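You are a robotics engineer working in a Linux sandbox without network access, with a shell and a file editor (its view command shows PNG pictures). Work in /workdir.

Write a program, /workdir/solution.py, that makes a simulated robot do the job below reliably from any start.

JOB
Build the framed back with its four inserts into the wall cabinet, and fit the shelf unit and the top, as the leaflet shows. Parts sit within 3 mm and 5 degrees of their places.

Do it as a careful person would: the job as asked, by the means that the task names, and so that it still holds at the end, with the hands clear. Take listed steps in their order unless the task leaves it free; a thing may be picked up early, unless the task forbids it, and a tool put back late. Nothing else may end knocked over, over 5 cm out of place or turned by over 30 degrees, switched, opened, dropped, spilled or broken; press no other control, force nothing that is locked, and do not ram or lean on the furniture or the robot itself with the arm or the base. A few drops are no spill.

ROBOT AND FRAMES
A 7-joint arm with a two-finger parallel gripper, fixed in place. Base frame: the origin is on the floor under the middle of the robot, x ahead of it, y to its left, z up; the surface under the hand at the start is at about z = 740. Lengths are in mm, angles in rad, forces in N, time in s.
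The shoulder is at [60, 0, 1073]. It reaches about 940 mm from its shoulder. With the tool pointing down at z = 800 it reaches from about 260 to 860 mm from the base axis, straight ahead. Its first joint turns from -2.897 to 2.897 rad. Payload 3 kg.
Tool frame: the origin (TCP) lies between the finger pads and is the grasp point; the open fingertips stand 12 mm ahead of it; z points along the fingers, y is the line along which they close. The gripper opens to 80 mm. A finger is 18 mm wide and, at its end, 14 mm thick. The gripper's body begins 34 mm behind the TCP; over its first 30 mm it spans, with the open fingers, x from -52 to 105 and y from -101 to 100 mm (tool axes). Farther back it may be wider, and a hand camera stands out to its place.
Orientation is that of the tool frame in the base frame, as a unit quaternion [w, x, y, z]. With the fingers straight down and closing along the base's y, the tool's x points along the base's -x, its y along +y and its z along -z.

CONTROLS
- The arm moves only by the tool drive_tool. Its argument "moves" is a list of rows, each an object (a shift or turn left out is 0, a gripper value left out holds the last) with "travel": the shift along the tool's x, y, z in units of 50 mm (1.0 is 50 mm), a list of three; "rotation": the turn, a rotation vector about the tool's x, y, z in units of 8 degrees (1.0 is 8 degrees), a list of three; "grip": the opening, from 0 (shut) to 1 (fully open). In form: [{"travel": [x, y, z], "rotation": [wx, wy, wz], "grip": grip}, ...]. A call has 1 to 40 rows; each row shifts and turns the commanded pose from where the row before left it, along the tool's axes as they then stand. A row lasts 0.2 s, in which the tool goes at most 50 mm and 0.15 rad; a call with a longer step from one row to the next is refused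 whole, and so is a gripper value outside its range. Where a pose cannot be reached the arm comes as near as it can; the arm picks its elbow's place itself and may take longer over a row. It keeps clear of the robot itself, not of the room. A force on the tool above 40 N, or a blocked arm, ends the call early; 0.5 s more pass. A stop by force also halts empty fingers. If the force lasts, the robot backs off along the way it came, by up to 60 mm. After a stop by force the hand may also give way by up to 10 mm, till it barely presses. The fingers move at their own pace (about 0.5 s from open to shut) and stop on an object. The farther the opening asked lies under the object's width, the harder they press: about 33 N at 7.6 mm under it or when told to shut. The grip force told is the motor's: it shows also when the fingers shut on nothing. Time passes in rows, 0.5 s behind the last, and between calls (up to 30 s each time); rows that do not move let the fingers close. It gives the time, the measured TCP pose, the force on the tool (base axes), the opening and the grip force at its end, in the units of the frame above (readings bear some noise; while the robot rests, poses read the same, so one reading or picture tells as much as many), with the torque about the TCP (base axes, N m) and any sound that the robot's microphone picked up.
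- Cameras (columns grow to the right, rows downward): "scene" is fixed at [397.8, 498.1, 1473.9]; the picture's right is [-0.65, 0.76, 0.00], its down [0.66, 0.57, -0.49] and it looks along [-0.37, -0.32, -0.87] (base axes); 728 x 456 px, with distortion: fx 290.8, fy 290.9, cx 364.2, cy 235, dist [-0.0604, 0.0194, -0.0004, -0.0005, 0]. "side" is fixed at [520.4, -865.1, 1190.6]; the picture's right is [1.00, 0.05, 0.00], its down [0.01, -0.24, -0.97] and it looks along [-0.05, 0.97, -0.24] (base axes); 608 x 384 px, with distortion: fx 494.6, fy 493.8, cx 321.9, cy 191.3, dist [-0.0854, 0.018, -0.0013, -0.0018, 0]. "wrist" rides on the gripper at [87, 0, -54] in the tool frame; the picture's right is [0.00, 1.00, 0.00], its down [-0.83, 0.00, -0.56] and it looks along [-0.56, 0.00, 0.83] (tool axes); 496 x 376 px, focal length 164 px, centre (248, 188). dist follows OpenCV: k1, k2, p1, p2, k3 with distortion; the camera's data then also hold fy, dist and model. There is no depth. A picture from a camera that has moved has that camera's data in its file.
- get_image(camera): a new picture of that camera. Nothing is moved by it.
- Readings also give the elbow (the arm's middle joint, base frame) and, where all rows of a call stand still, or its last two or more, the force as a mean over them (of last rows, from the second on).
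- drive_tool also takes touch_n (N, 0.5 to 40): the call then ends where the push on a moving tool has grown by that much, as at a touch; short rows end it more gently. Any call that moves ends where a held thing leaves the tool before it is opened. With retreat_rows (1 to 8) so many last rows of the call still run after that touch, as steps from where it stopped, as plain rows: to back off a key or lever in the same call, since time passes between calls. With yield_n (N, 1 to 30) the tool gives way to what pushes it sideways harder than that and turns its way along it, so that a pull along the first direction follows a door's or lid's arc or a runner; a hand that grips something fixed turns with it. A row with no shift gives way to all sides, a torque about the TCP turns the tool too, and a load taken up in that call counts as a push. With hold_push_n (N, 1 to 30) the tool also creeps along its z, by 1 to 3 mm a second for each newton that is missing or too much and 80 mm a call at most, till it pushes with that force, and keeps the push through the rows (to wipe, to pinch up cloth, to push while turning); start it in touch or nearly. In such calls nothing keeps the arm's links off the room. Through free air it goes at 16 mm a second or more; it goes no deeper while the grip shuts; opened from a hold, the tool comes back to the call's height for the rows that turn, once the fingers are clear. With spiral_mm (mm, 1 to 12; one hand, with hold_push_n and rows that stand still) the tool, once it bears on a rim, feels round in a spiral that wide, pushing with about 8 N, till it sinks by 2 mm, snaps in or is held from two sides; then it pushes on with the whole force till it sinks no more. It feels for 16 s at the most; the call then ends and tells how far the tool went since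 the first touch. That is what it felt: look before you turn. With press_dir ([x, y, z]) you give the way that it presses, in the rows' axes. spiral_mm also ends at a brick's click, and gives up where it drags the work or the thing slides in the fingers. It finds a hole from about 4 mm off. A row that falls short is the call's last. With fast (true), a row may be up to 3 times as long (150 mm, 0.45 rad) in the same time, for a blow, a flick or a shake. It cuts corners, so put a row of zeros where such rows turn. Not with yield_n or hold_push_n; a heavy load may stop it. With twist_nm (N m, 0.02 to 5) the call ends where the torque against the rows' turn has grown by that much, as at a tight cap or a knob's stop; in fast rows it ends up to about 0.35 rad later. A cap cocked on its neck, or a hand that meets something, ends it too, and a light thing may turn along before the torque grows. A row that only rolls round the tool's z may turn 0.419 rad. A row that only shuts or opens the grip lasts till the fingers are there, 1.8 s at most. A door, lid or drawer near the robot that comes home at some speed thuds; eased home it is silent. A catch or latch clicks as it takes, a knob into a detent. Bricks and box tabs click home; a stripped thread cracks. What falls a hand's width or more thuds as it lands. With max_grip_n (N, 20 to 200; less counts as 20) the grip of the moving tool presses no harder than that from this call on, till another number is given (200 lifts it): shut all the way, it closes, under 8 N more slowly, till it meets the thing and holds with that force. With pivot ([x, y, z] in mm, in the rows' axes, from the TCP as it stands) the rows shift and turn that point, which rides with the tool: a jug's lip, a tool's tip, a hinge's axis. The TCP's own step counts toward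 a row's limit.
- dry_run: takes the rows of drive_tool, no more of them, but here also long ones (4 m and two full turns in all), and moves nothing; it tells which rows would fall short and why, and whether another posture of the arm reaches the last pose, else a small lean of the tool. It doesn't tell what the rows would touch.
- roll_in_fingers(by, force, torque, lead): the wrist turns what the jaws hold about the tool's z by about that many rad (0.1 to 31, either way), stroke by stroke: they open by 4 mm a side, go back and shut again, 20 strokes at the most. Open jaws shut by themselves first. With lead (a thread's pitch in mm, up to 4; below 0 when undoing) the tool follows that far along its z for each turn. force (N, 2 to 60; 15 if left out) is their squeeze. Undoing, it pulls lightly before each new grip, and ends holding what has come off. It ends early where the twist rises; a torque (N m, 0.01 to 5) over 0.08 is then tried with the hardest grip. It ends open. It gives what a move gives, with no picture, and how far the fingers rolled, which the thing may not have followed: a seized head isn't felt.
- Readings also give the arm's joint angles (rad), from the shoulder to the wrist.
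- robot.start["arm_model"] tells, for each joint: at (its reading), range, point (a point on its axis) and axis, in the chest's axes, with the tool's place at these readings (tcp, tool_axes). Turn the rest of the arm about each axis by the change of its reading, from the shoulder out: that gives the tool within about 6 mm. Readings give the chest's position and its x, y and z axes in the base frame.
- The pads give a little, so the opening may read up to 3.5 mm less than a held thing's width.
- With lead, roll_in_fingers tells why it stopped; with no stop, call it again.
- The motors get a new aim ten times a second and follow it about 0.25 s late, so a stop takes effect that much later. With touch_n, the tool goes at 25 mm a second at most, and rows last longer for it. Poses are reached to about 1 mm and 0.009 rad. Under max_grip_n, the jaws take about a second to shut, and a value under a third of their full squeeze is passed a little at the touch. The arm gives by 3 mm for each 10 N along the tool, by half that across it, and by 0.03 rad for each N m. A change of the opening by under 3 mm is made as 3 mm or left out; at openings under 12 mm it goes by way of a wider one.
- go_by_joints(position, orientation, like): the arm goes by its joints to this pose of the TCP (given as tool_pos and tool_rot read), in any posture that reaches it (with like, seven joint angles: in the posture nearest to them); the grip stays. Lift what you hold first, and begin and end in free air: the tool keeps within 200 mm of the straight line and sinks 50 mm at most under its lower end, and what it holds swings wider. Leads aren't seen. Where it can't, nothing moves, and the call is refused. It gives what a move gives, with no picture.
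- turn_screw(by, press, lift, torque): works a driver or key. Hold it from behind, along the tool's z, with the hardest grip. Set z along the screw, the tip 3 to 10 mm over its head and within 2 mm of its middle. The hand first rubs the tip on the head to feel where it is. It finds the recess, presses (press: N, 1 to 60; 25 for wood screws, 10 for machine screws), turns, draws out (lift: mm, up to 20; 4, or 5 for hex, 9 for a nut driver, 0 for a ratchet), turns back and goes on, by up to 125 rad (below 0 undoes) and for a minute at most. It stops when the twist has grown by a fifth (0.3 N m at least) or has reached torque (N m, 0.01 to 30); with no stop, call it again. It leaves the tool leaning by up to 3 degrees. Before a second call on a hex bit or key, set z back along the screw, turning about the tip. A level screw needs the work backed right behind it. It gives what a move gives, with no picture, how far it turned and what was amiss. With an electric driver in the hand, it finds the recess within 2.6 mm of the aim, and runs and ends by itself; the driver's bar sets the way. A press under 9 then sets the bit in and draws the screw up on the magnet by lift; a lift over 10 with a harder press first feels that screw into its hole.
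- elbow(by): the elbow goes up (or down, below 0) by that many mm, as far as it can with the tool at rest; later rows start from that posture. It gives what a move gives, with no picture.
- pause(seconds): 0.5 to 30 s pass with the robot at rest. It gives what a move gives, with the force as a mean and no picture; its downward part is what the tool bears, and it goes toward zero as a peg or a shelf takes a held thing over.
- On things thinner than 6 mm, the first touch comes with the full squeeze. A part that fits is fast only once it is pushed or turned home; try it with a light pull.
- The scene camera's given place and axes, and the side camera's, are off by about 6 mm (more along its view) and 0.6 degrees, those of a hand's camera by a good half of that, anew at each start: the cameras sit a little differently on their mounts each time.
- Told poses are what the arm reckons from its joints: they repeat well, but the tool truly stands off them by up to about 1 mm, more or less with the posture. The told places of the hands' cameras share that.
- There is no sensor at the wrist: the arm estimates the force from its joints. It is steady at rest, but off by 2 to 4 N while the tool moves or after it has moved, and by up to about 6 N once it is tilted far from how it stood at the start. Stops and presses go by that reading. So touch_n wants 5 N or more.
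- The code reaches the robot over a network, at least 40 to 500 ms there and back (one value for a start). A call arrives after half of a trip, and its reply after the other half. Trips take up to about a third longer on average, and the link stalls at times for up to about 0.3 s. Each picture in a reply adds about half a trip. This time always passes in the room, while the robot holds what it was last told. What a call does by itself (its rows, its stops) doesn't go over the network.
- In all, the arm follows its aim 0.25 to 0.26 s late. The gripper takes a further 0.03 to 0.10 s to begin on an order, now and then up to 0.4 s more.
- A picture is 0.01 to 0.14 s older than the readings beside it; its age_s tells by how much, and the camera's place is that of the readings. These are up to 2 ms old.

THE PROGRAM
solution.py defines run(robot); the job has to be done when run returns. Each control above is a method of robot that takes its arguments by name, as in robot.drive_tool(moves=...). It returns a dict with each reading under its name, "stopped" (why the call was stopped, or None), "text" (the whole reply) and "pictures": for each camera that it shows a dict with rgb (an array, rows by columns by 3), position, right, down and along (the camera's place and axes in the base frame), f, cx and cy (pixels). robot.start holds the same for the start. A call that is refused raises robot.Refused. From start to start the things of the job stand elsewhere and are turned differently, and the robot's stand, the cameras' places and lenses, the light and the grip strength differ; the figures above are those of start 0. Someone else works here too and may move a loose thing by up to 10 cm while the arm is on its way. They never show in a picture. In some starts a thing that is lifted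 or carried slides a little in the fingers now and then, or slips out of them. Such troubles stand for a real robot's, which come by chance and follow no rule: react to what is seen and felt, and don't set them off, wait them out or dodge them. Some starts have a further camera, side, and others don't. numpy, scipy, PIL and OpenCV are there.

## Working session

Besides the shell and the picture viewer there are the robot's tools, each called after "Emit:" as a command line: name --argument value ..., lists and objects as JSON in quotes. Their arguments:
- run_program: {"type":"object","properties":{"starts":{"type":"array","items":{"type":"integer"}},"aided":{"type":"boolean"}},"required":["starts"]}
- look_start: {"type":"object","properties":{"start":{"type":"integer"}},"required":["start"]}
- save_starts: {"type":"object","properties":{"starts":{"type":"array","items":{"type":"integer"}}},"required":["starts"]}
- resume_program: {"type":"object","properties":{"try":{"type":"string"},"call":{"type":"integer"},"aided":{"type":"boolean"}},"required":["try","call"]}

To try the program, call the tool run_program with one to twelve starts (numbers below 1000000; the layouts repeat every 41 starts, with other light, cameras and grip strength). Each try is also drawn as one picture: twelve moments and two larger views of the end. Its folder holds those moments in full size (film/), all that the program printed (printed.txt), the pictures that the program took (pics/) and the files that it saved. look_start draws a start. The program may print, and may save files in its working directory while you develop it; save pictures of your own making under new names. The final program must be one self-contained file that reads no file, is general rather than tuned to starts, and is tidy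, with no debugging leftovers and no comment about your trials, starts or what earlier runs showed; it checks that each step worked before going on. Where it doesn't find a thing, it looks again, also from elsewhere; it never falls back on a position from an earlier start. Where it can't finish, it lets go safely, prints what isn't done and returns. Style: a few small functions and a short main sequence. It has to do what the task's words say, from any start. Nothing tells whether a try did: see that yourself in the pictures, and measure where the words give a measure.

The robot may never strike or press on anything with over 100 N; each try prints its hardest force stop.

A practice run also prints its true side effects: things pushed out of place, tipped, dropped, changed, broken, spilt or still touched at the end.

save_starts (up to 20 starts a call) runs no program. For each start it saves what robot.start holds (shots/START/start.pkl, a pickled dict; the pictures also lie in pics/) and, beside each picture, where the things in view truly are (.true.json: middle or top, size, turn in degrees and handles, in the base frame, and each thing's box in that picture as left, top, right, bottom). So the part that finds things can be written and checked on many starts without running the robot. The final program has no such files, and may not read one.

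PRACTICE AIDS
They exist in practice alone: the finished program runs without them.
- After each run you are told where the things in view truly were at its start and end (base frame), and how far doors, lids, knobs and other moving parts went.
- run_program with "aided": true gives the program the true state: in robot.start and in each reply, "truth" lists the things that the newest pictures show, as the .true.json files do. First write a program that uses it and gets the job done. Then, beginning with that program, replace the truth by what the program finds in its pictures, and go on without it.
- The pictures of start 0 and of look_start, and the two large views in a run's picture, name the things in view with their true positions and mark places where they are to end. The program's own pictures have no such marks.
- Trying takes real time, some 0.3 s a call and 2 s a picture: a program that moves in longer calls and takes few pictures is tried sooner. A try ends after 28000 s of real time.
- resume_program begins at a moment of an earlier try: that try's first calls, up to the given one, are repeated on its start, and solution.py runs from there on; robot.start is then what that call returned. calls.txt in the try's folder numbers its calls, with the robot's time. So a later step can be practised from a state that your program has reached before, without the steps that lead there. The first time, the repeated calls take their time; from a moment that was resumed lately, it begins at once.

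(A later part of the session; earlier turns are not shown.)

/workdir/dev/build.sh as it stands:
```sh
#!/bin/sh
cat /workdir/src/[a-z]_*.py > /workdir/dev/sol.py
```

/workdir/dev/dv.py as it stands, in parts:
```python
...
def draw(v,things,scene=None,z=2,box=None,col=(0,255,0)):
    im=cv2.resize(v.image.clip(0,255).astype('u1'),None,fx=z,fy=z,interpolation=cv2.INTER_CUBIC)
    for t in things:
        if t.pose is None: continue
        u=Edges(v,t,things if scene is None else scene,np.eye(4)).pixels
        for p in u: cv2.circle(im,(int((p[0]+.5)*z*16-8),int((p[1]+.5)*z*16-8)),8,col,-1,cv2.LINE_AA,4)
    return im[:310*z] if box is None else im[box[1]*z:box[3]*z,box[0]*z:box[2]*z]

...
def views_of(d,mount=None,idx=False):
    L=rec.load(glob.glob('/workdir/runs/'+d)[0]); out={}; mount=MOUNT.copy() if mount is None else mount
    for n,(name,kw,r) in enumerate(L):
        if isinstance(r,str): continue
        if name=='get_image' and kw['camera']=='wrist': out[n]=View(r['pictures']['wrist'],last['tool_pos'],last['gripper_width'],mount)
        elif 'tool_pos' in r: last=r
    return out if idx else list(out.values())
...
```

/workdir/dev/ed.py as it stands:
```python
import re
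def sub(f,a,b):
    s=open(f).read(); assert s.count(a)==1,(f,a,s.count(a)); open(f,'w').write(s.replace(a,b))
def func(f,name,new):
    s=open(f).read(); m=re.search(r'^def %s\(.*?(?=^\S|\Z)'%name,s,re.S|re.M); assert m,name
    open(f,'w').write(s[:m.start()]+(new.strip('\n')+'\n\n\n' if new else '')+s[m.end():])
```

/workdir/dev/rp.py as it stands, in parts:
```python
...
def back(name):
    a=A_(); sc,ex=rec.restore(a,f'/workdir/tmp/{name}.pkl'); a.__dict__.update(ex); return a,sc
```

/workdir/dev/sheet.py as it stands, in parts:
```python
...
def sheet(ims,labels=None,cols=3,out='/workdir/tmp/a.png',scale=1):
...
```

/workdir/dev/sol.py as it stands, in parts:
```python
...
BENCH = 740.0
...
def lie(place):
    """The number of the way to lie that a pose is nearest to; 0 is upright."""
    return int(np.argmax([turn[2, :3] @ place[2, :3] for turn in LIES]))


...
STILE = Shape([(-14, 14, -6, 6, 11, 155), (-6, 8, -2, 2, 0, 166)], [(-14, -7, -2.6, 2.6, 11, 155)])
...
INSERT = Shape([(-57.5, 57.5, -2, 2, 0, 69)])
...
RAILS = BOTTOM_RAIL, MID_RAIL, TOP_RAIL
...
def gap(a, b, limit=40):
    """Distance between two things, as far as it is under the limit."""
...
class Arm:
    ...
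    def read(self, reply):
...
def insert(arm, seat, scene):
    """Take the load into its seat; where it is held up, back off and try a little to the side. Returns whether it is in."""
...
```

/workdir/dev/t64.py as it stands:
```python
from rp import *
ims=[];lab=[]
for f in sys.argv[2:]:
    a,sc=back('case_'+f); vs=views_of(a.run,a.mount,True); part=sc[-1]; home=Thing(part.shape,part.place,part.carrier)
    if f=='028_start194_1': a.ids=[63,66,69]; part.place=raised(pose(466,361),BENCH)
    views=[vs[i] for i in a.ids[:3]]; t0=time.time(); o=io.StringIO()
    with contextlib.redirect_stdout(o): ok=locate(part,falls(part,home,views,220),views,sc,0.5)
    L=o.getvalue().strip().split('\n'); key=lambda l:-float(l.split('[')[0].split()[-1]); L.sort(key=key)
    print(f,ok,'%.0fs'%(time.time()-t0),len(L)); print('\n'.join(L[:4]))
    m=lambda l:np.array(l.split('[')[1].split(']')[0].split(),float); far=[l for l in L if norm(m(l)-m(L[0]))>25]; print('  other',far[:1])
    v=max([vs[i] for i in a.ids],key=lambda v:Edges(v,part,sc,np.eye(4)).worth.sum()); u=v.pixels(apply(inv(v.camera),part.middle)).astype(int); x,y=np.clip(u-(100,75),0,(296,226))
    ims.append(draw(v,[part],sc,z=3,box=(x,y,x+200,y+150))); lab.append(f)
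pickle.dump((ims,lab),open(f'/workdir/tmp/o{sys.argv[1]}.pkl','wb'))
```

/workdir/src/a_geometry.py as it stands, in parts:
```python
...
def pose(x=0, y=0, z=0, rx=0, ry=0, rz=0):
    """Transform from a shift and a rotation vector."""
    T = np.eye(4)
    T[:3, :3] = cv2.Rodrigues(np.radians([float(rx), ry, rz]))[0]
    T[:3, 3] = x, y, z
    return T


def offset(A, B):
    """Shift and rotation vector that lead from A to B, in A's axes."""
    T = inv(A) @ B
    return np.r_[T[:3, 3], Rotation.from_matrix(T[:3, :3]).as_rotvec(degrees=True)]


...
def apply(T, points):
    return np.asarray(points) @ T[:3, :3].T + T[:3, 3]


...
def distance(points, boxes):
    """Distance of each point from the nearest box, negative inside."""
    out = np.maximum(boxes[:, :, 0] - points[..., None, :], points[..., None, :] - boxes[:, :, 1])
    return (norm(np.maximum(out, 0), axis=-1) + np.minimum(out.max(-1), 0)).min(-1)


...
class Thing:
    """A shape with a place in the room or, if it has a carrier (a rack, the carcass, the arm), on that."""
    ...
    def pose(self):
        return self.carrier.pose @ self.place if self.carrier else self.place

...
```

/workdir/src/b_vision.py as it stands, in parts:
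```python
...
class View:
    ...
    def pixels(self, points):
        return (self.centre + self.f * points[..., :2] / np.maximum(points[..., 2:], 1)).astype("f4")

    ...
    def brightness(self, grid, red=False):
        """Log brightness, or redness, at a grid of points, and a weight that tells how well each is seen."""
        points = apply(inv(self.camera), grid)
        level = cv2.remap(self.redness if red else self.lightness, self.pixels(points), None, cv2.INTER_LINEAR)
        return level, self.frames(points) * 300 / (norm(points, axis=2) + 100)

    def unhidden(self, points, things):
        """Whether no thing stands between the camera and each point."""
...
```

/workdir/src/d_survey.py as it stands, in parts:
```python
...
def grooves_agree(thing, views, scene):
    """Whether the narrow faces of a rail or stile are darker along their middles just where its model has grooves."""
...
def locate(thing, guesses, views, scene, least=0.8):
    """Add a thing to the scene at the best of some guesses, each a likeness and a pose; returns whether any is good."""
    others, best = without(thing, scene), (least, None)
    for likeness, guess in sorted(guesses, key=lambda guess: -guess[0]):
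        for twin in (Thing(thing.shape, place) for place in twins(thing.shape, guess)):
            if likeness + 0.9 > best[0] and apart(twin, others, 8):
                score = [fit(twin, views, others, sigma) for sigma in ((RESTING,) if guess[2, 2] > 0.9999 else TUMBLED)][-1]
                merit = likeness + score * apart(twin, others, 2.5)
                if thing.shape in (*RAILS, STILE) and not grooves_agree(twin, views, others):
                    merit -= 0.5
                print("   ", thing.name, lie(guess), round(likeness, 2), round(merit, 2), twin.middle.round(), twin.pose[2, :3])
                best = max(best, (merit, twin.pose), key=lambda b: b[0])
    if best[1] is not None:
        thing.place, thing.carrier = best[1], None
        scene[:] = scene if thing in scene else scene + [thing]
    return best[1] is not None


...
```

View /workdir/tmp/a.png

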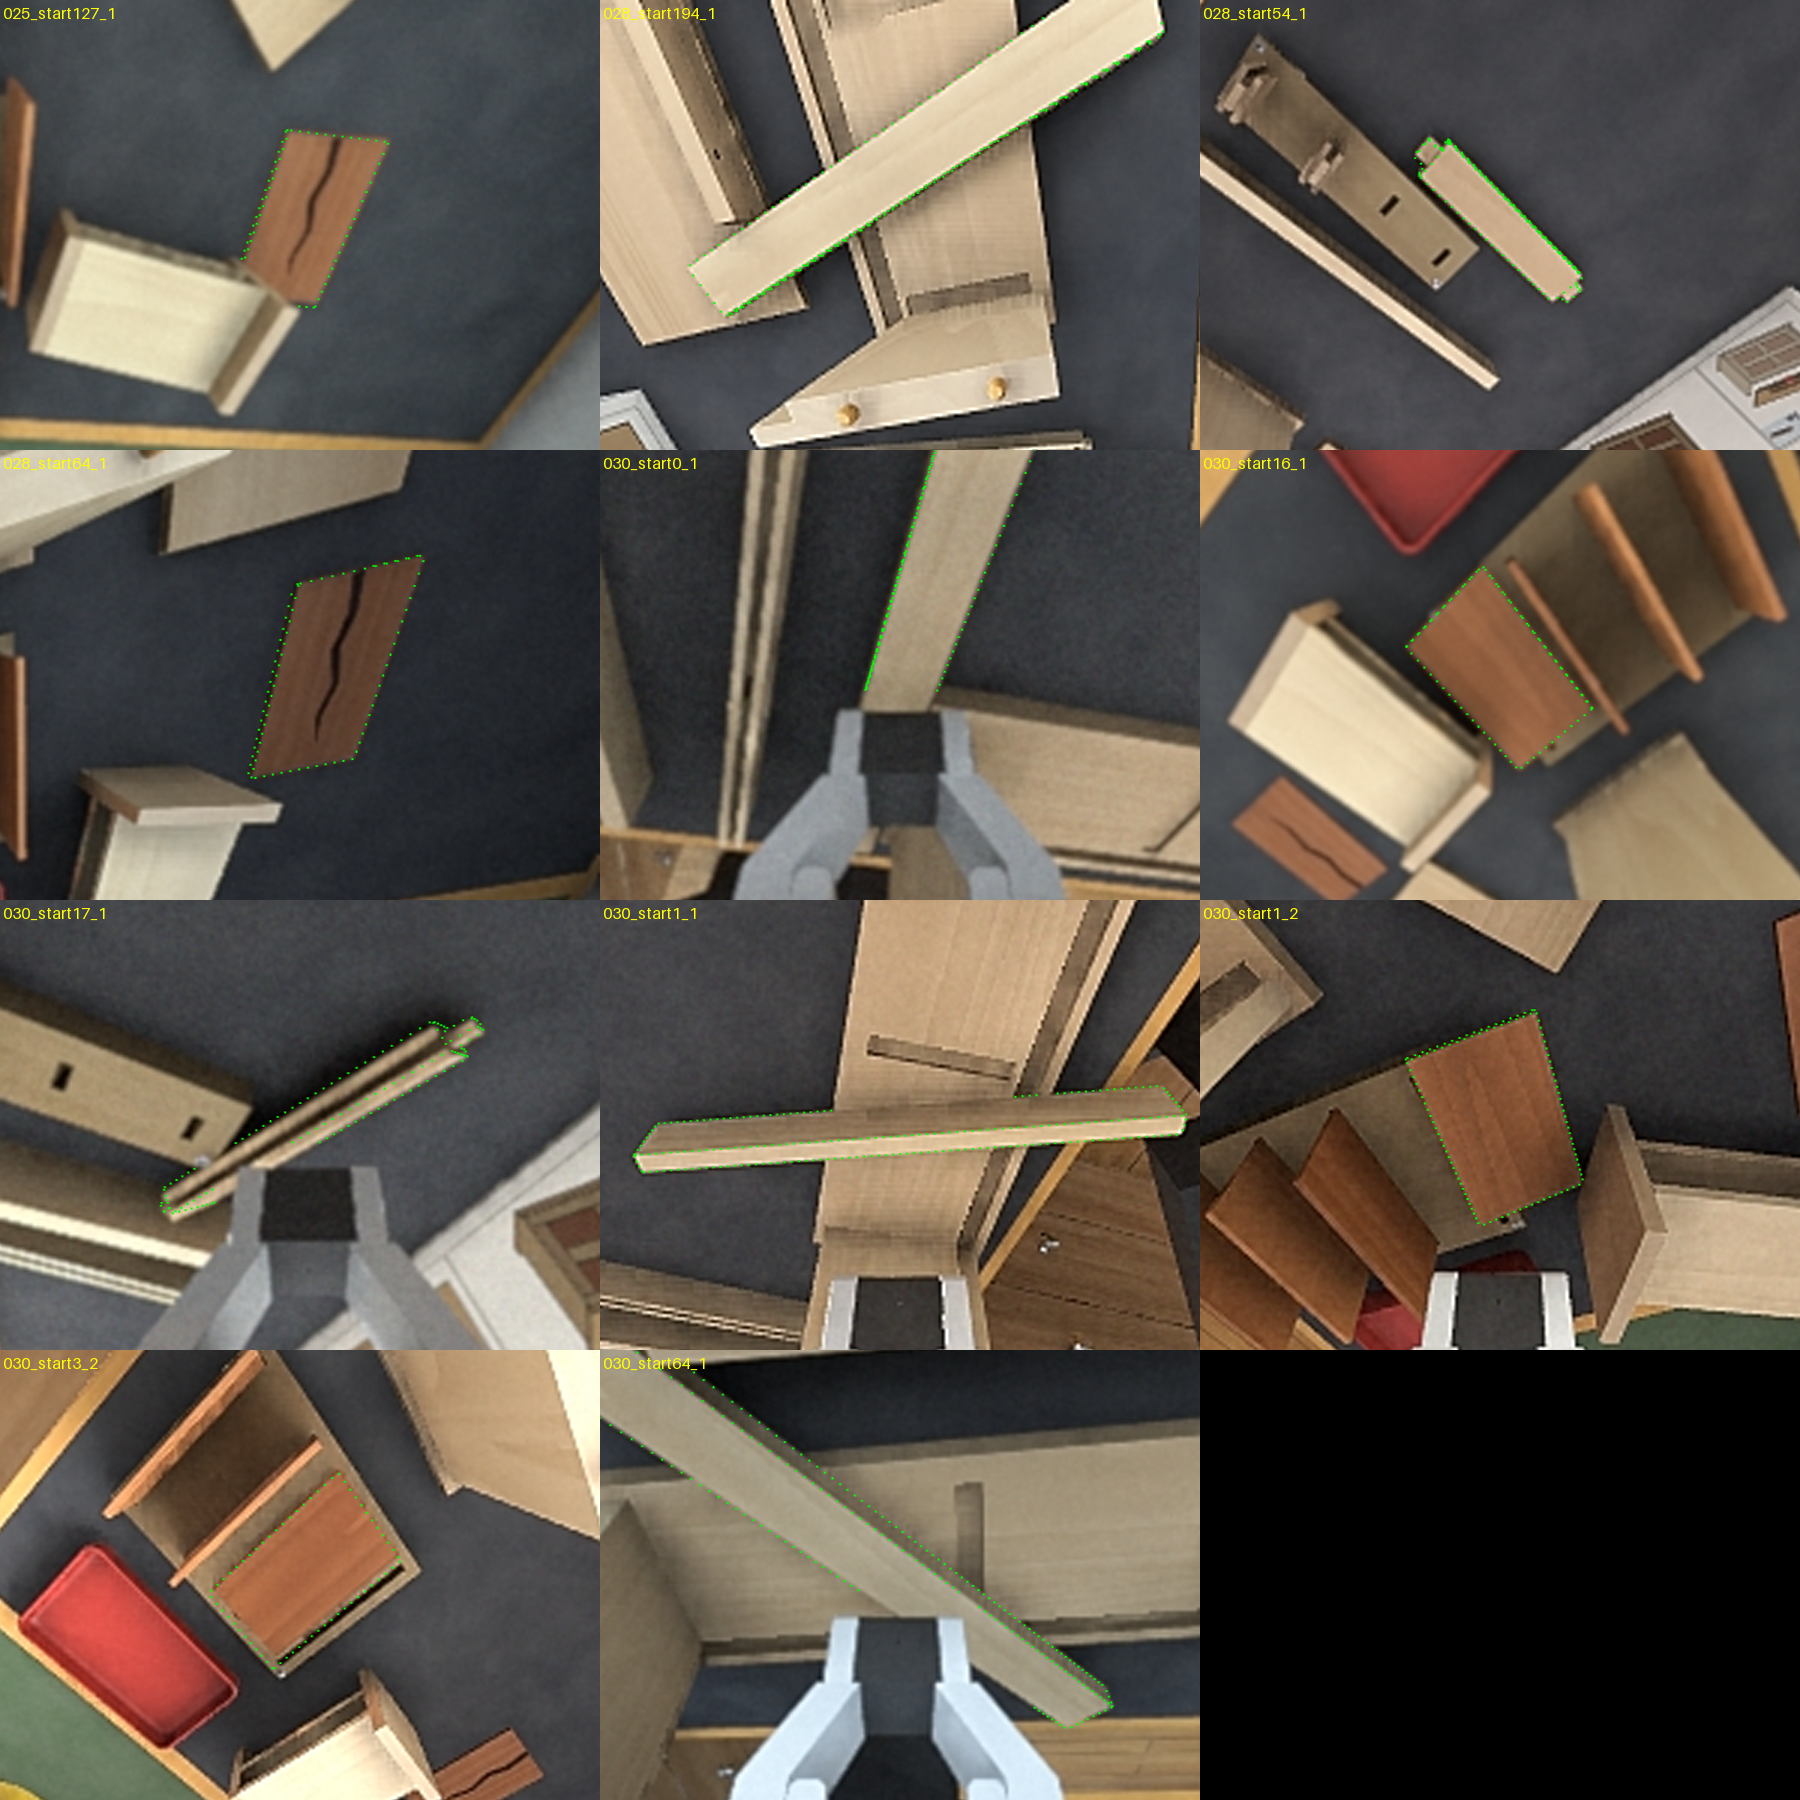

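```bash
cd /workdir/src; python - <<'E'
import sys; sys.path.insert(0,'../dev')
from ed import *
func('d_survey.py','apart','''
def cracked(thing, views, scene):
    """Whether a dark line runs along the middle of an insert's face."""
    x, z = np.meshgrid(np.linspace(-25, 25, 11), np.linspace(19, 50, 32))
    grid, depths = apply(thing.pose, np.dstack([x, 0 * x, z])), [(0, 0)]
    for view in views:
        level, weight = view.brightness(grid)
        if view.unhidden(grid.reshape(-1, 3) + (0, 0, 5), scene).all():
            depths.append((weight.min(), np.median(np.median(level, 0) - level.min(0))))
    print("    crack", np.round(max(depths), 2))
    return max(depths)[1] > 0.15


def apart(thing, scene, slack):
    """Whether a thing keeps out of the bench and all other things, but for some slack."""
    return apply(thing.pose, thing.shape.points)[:, 2].min() > BENCH - 2 * slack and all(
        gap(thing, other, 0) > -slack and distance(apply(inv(other.pose), thing.middle), other.shape.hull) > -2.5
        and norm(thing.middle - other.middle) > 15 for other in scene)
''')
sub('d_survey.py','''                if thing.shape in (*RAILS, STILE) and not grooves_agree(twin, views, others):
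''','''                if (thing.shape in (*RAILS, STILE) and not grooves_agree(twin, views, others)
                        or thing.shape is INSERT and lie(guess) and cracked(twin, views, others)):
''')
sub('d_survey.py','apart(twin, others, 2.5)','apart(twin, others, 3.5)')
E
cd ../dev; ./build.sh; sed -i "s/L=o.getvalue().strip().split('\\\\n'); key/L=[l for l in o.getvalue().replace(']\\\\n    insert','] @insert').strip().split('\\\\n')]; L=[l.split('@')[-1]+' '+l.split('@')[0][-12:]*('@' in l and 'crack' in l) for l in L]; key/" t64.py; python - <<'E'
s=open('/workdir/dev/t64.py').read()
i=s.index("    L=["); j=s.index("; key")
s=s[:i]+"    L=[]; c=''\n    for l in o.getvalue().strip().split('\\n'):\n        if 'crack' in l: c=l\n        else: L.append(l+c); c=''\n    pass"+s[j:]
open('/workdir/dev/t64.py','w').write(s)
E
(python t64.py 1 025_start127_1 028_start64_1 > ../tmp/p1.txt & python t64.py 2 030_start16_1 030_start1_2 030_start3_2 > ../tmp/p2.txt; wait); cat ../tmp/p1.txt ../tmp/p2.txt; cat > t66.py <<'E'
from rp import *
a,sc=back('case_025_start127_1'); vs=views_of(a.run,a.mount,True); part=sc[-1]; home=Thing(part.shape,part.place,part.carrier); views=[vs[i] for i in a.ids[:3]]
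print(locate(part,[(0.55, home.pose @ pose(x, 0, 7, ry=-6 * np.sign(x))) for x in (-32, -16, 16, 32)],views,sc,.1),offset(home.pose,part.pose))
ims=[]
for v in views:
    u=v.pixels(apply(inv(v.camera),part.middle)).astype(int); x,y=np.clip(u-(75,60),0,(296,226)); ims.append(draw(v,[part],sc,z=4,box=(x,y,x+150,y+120)))
sheet(ims,[1,2,3],3)
E
python t66.py
```

```text
025_start127_1 True 13s 42
insert 0 0.55 1.22 [620. 326. 784.] [-0.13  0.02  0.99]
    insert 0 0.55 1.19 [620. 324. 785.] [-0.08 -0.01  1.  ]
    insert 4 0.38 1.19 [528. 215. 743.] [ 0.02  1.   -0.01]    crack [0 0]
    insert 4 0.49 1.01 [523. 223. 754.] [-0.04  1.    0.04]    crack [0.65 0.1 ]
  other ['    insert 4 0.38 1.19 [528. 215. 743.] [ 0.02  1.   -0.01]    crack [0 0]']
028_start64_1 True 10s 27
    insert 0 0.55 1.28 [582. 140. 784.] [ 0.12 -0.01  0.99]
    insert 4 0.49 1.24 [746.  72. 742.] [-0.01  1.   -0.05]    crack [0 0]
    insert 0 0.55 1.14 [567. 154. 786.] [ 0.12 -0.01  0.99]
    insert 4 0.42 1.1 [653. 185. 757.] [-0.07  0.99 -0.13]    crack [0 0]
  other ['    insert 4 0.49 1.24 [746.  72. 742.] [-0.01  1.   -0.05]    crack [0 0]']
030_start16_1 True 8s 12
    insert 4 0.56 1.43 [555. 232. 760.] [-0.    1.   -0.02]    crack [0.64 0.03]
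    insert 4 0.56 1.43 [555. 232. 760.] [-0.    1.   -0.02]    crack [0.64 0.03]
    insert 4 0.56 1.43 [555. 232. 760.] [0.   1.   0.02]    crack [0.64 0.03]
    insert 4 0.55 1.42 [555. 232. 760.] [-0.    1.    0.02]    crack [0.64 0.03]
  other ['    insert 0 0.55 0.75 [556. 244. 786.] [-0.15  0.22  0.96]']
030_start1_2 True 5s 1
    insert 4 0.6 1.54 [602. 229. 752.] [0.04 0.96 0.27]crack [0.62 0.04]
  other []
030_start3_2 True 12s 35
    insert 4 0.59 1.22 [658.  74. 762.] [ 0.07  0.98 -0.18]    crack [0.64 0.03]
    insert 4 0.6 1.21 [663.  68. 767.] [-0.15  0.97  0.18]    crack [0.65 0.03]
    insert 4 0.55 1.2 [661.  68. 776.] [-0.05  1.   -0.03]    crack [0.66 0.03]
    insert 4 0.49 1.15 [662.  68. 773.] [ 0.12  0.91 -0.39]    crack [0.65 0.03]
  other ['    insert 4 0.53 1.04 [599.  15. 763.] [-0.09  0.81 -0.59]    crack [0.64 0.06]']
    insert 0 0.55 1.22 [620. 326. 784.] [-0.13  0.02  0.99]
    insert 0 0.55 1.19 [620. 324. 785.] [-0.08 -0.01  1.  ]
    insert 0 0.55 0.55 [636. 310. 783.] [-0.02  0.03  1.  ]
    insert 0 0.55 0.55 [649. 295. 783.] [0.01 0.   1.  ]
True [-19.29  10.48   6.66   1.4    7.58  -0.28]
```

View /workdir/tmp/a.png

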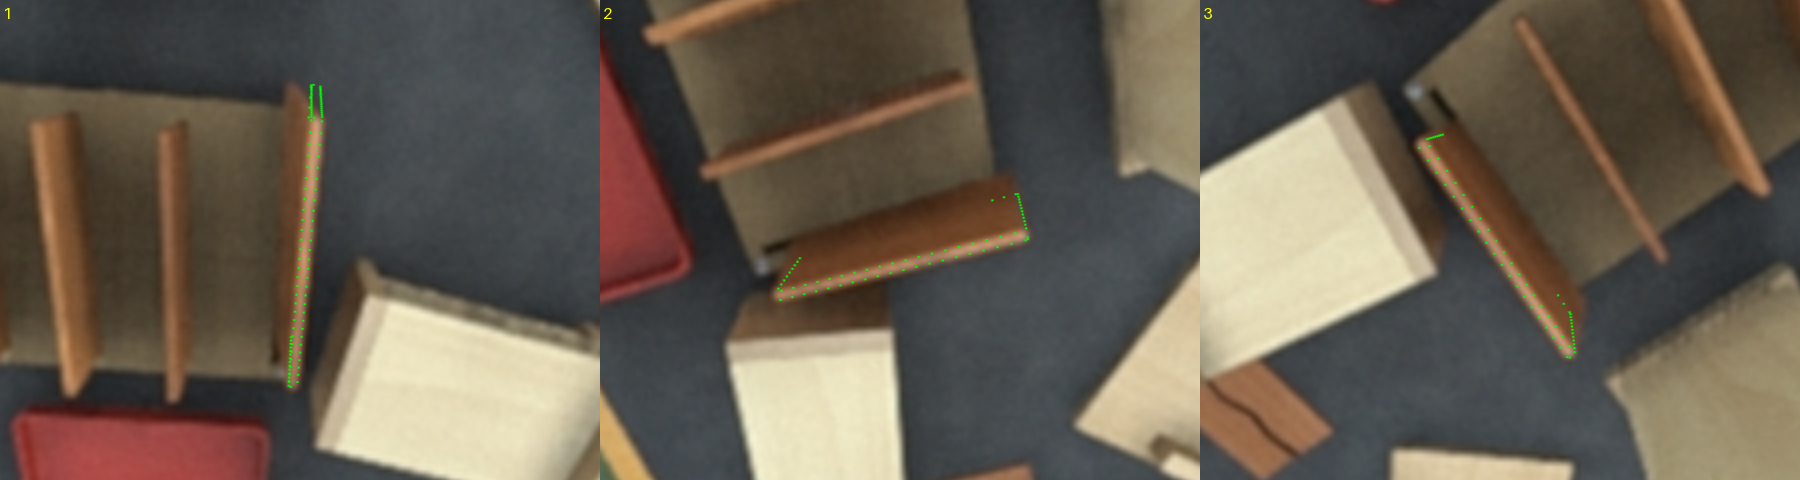

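```bash
cd /workdir && ls && wc -l src/*.py
```

```text
bak
dev
pics
runs
shots
solution.py
src
start0
tmp
  194 src/a_geometry.py
  244 src/b_vision.py
  154 src/c_arm.py
  161 src/d_survey.py
  214 src/e_planning.py
  161 src/f_handling.py
  269 src/g_placing.py
   46 src/h_main.py
 1443 total
```

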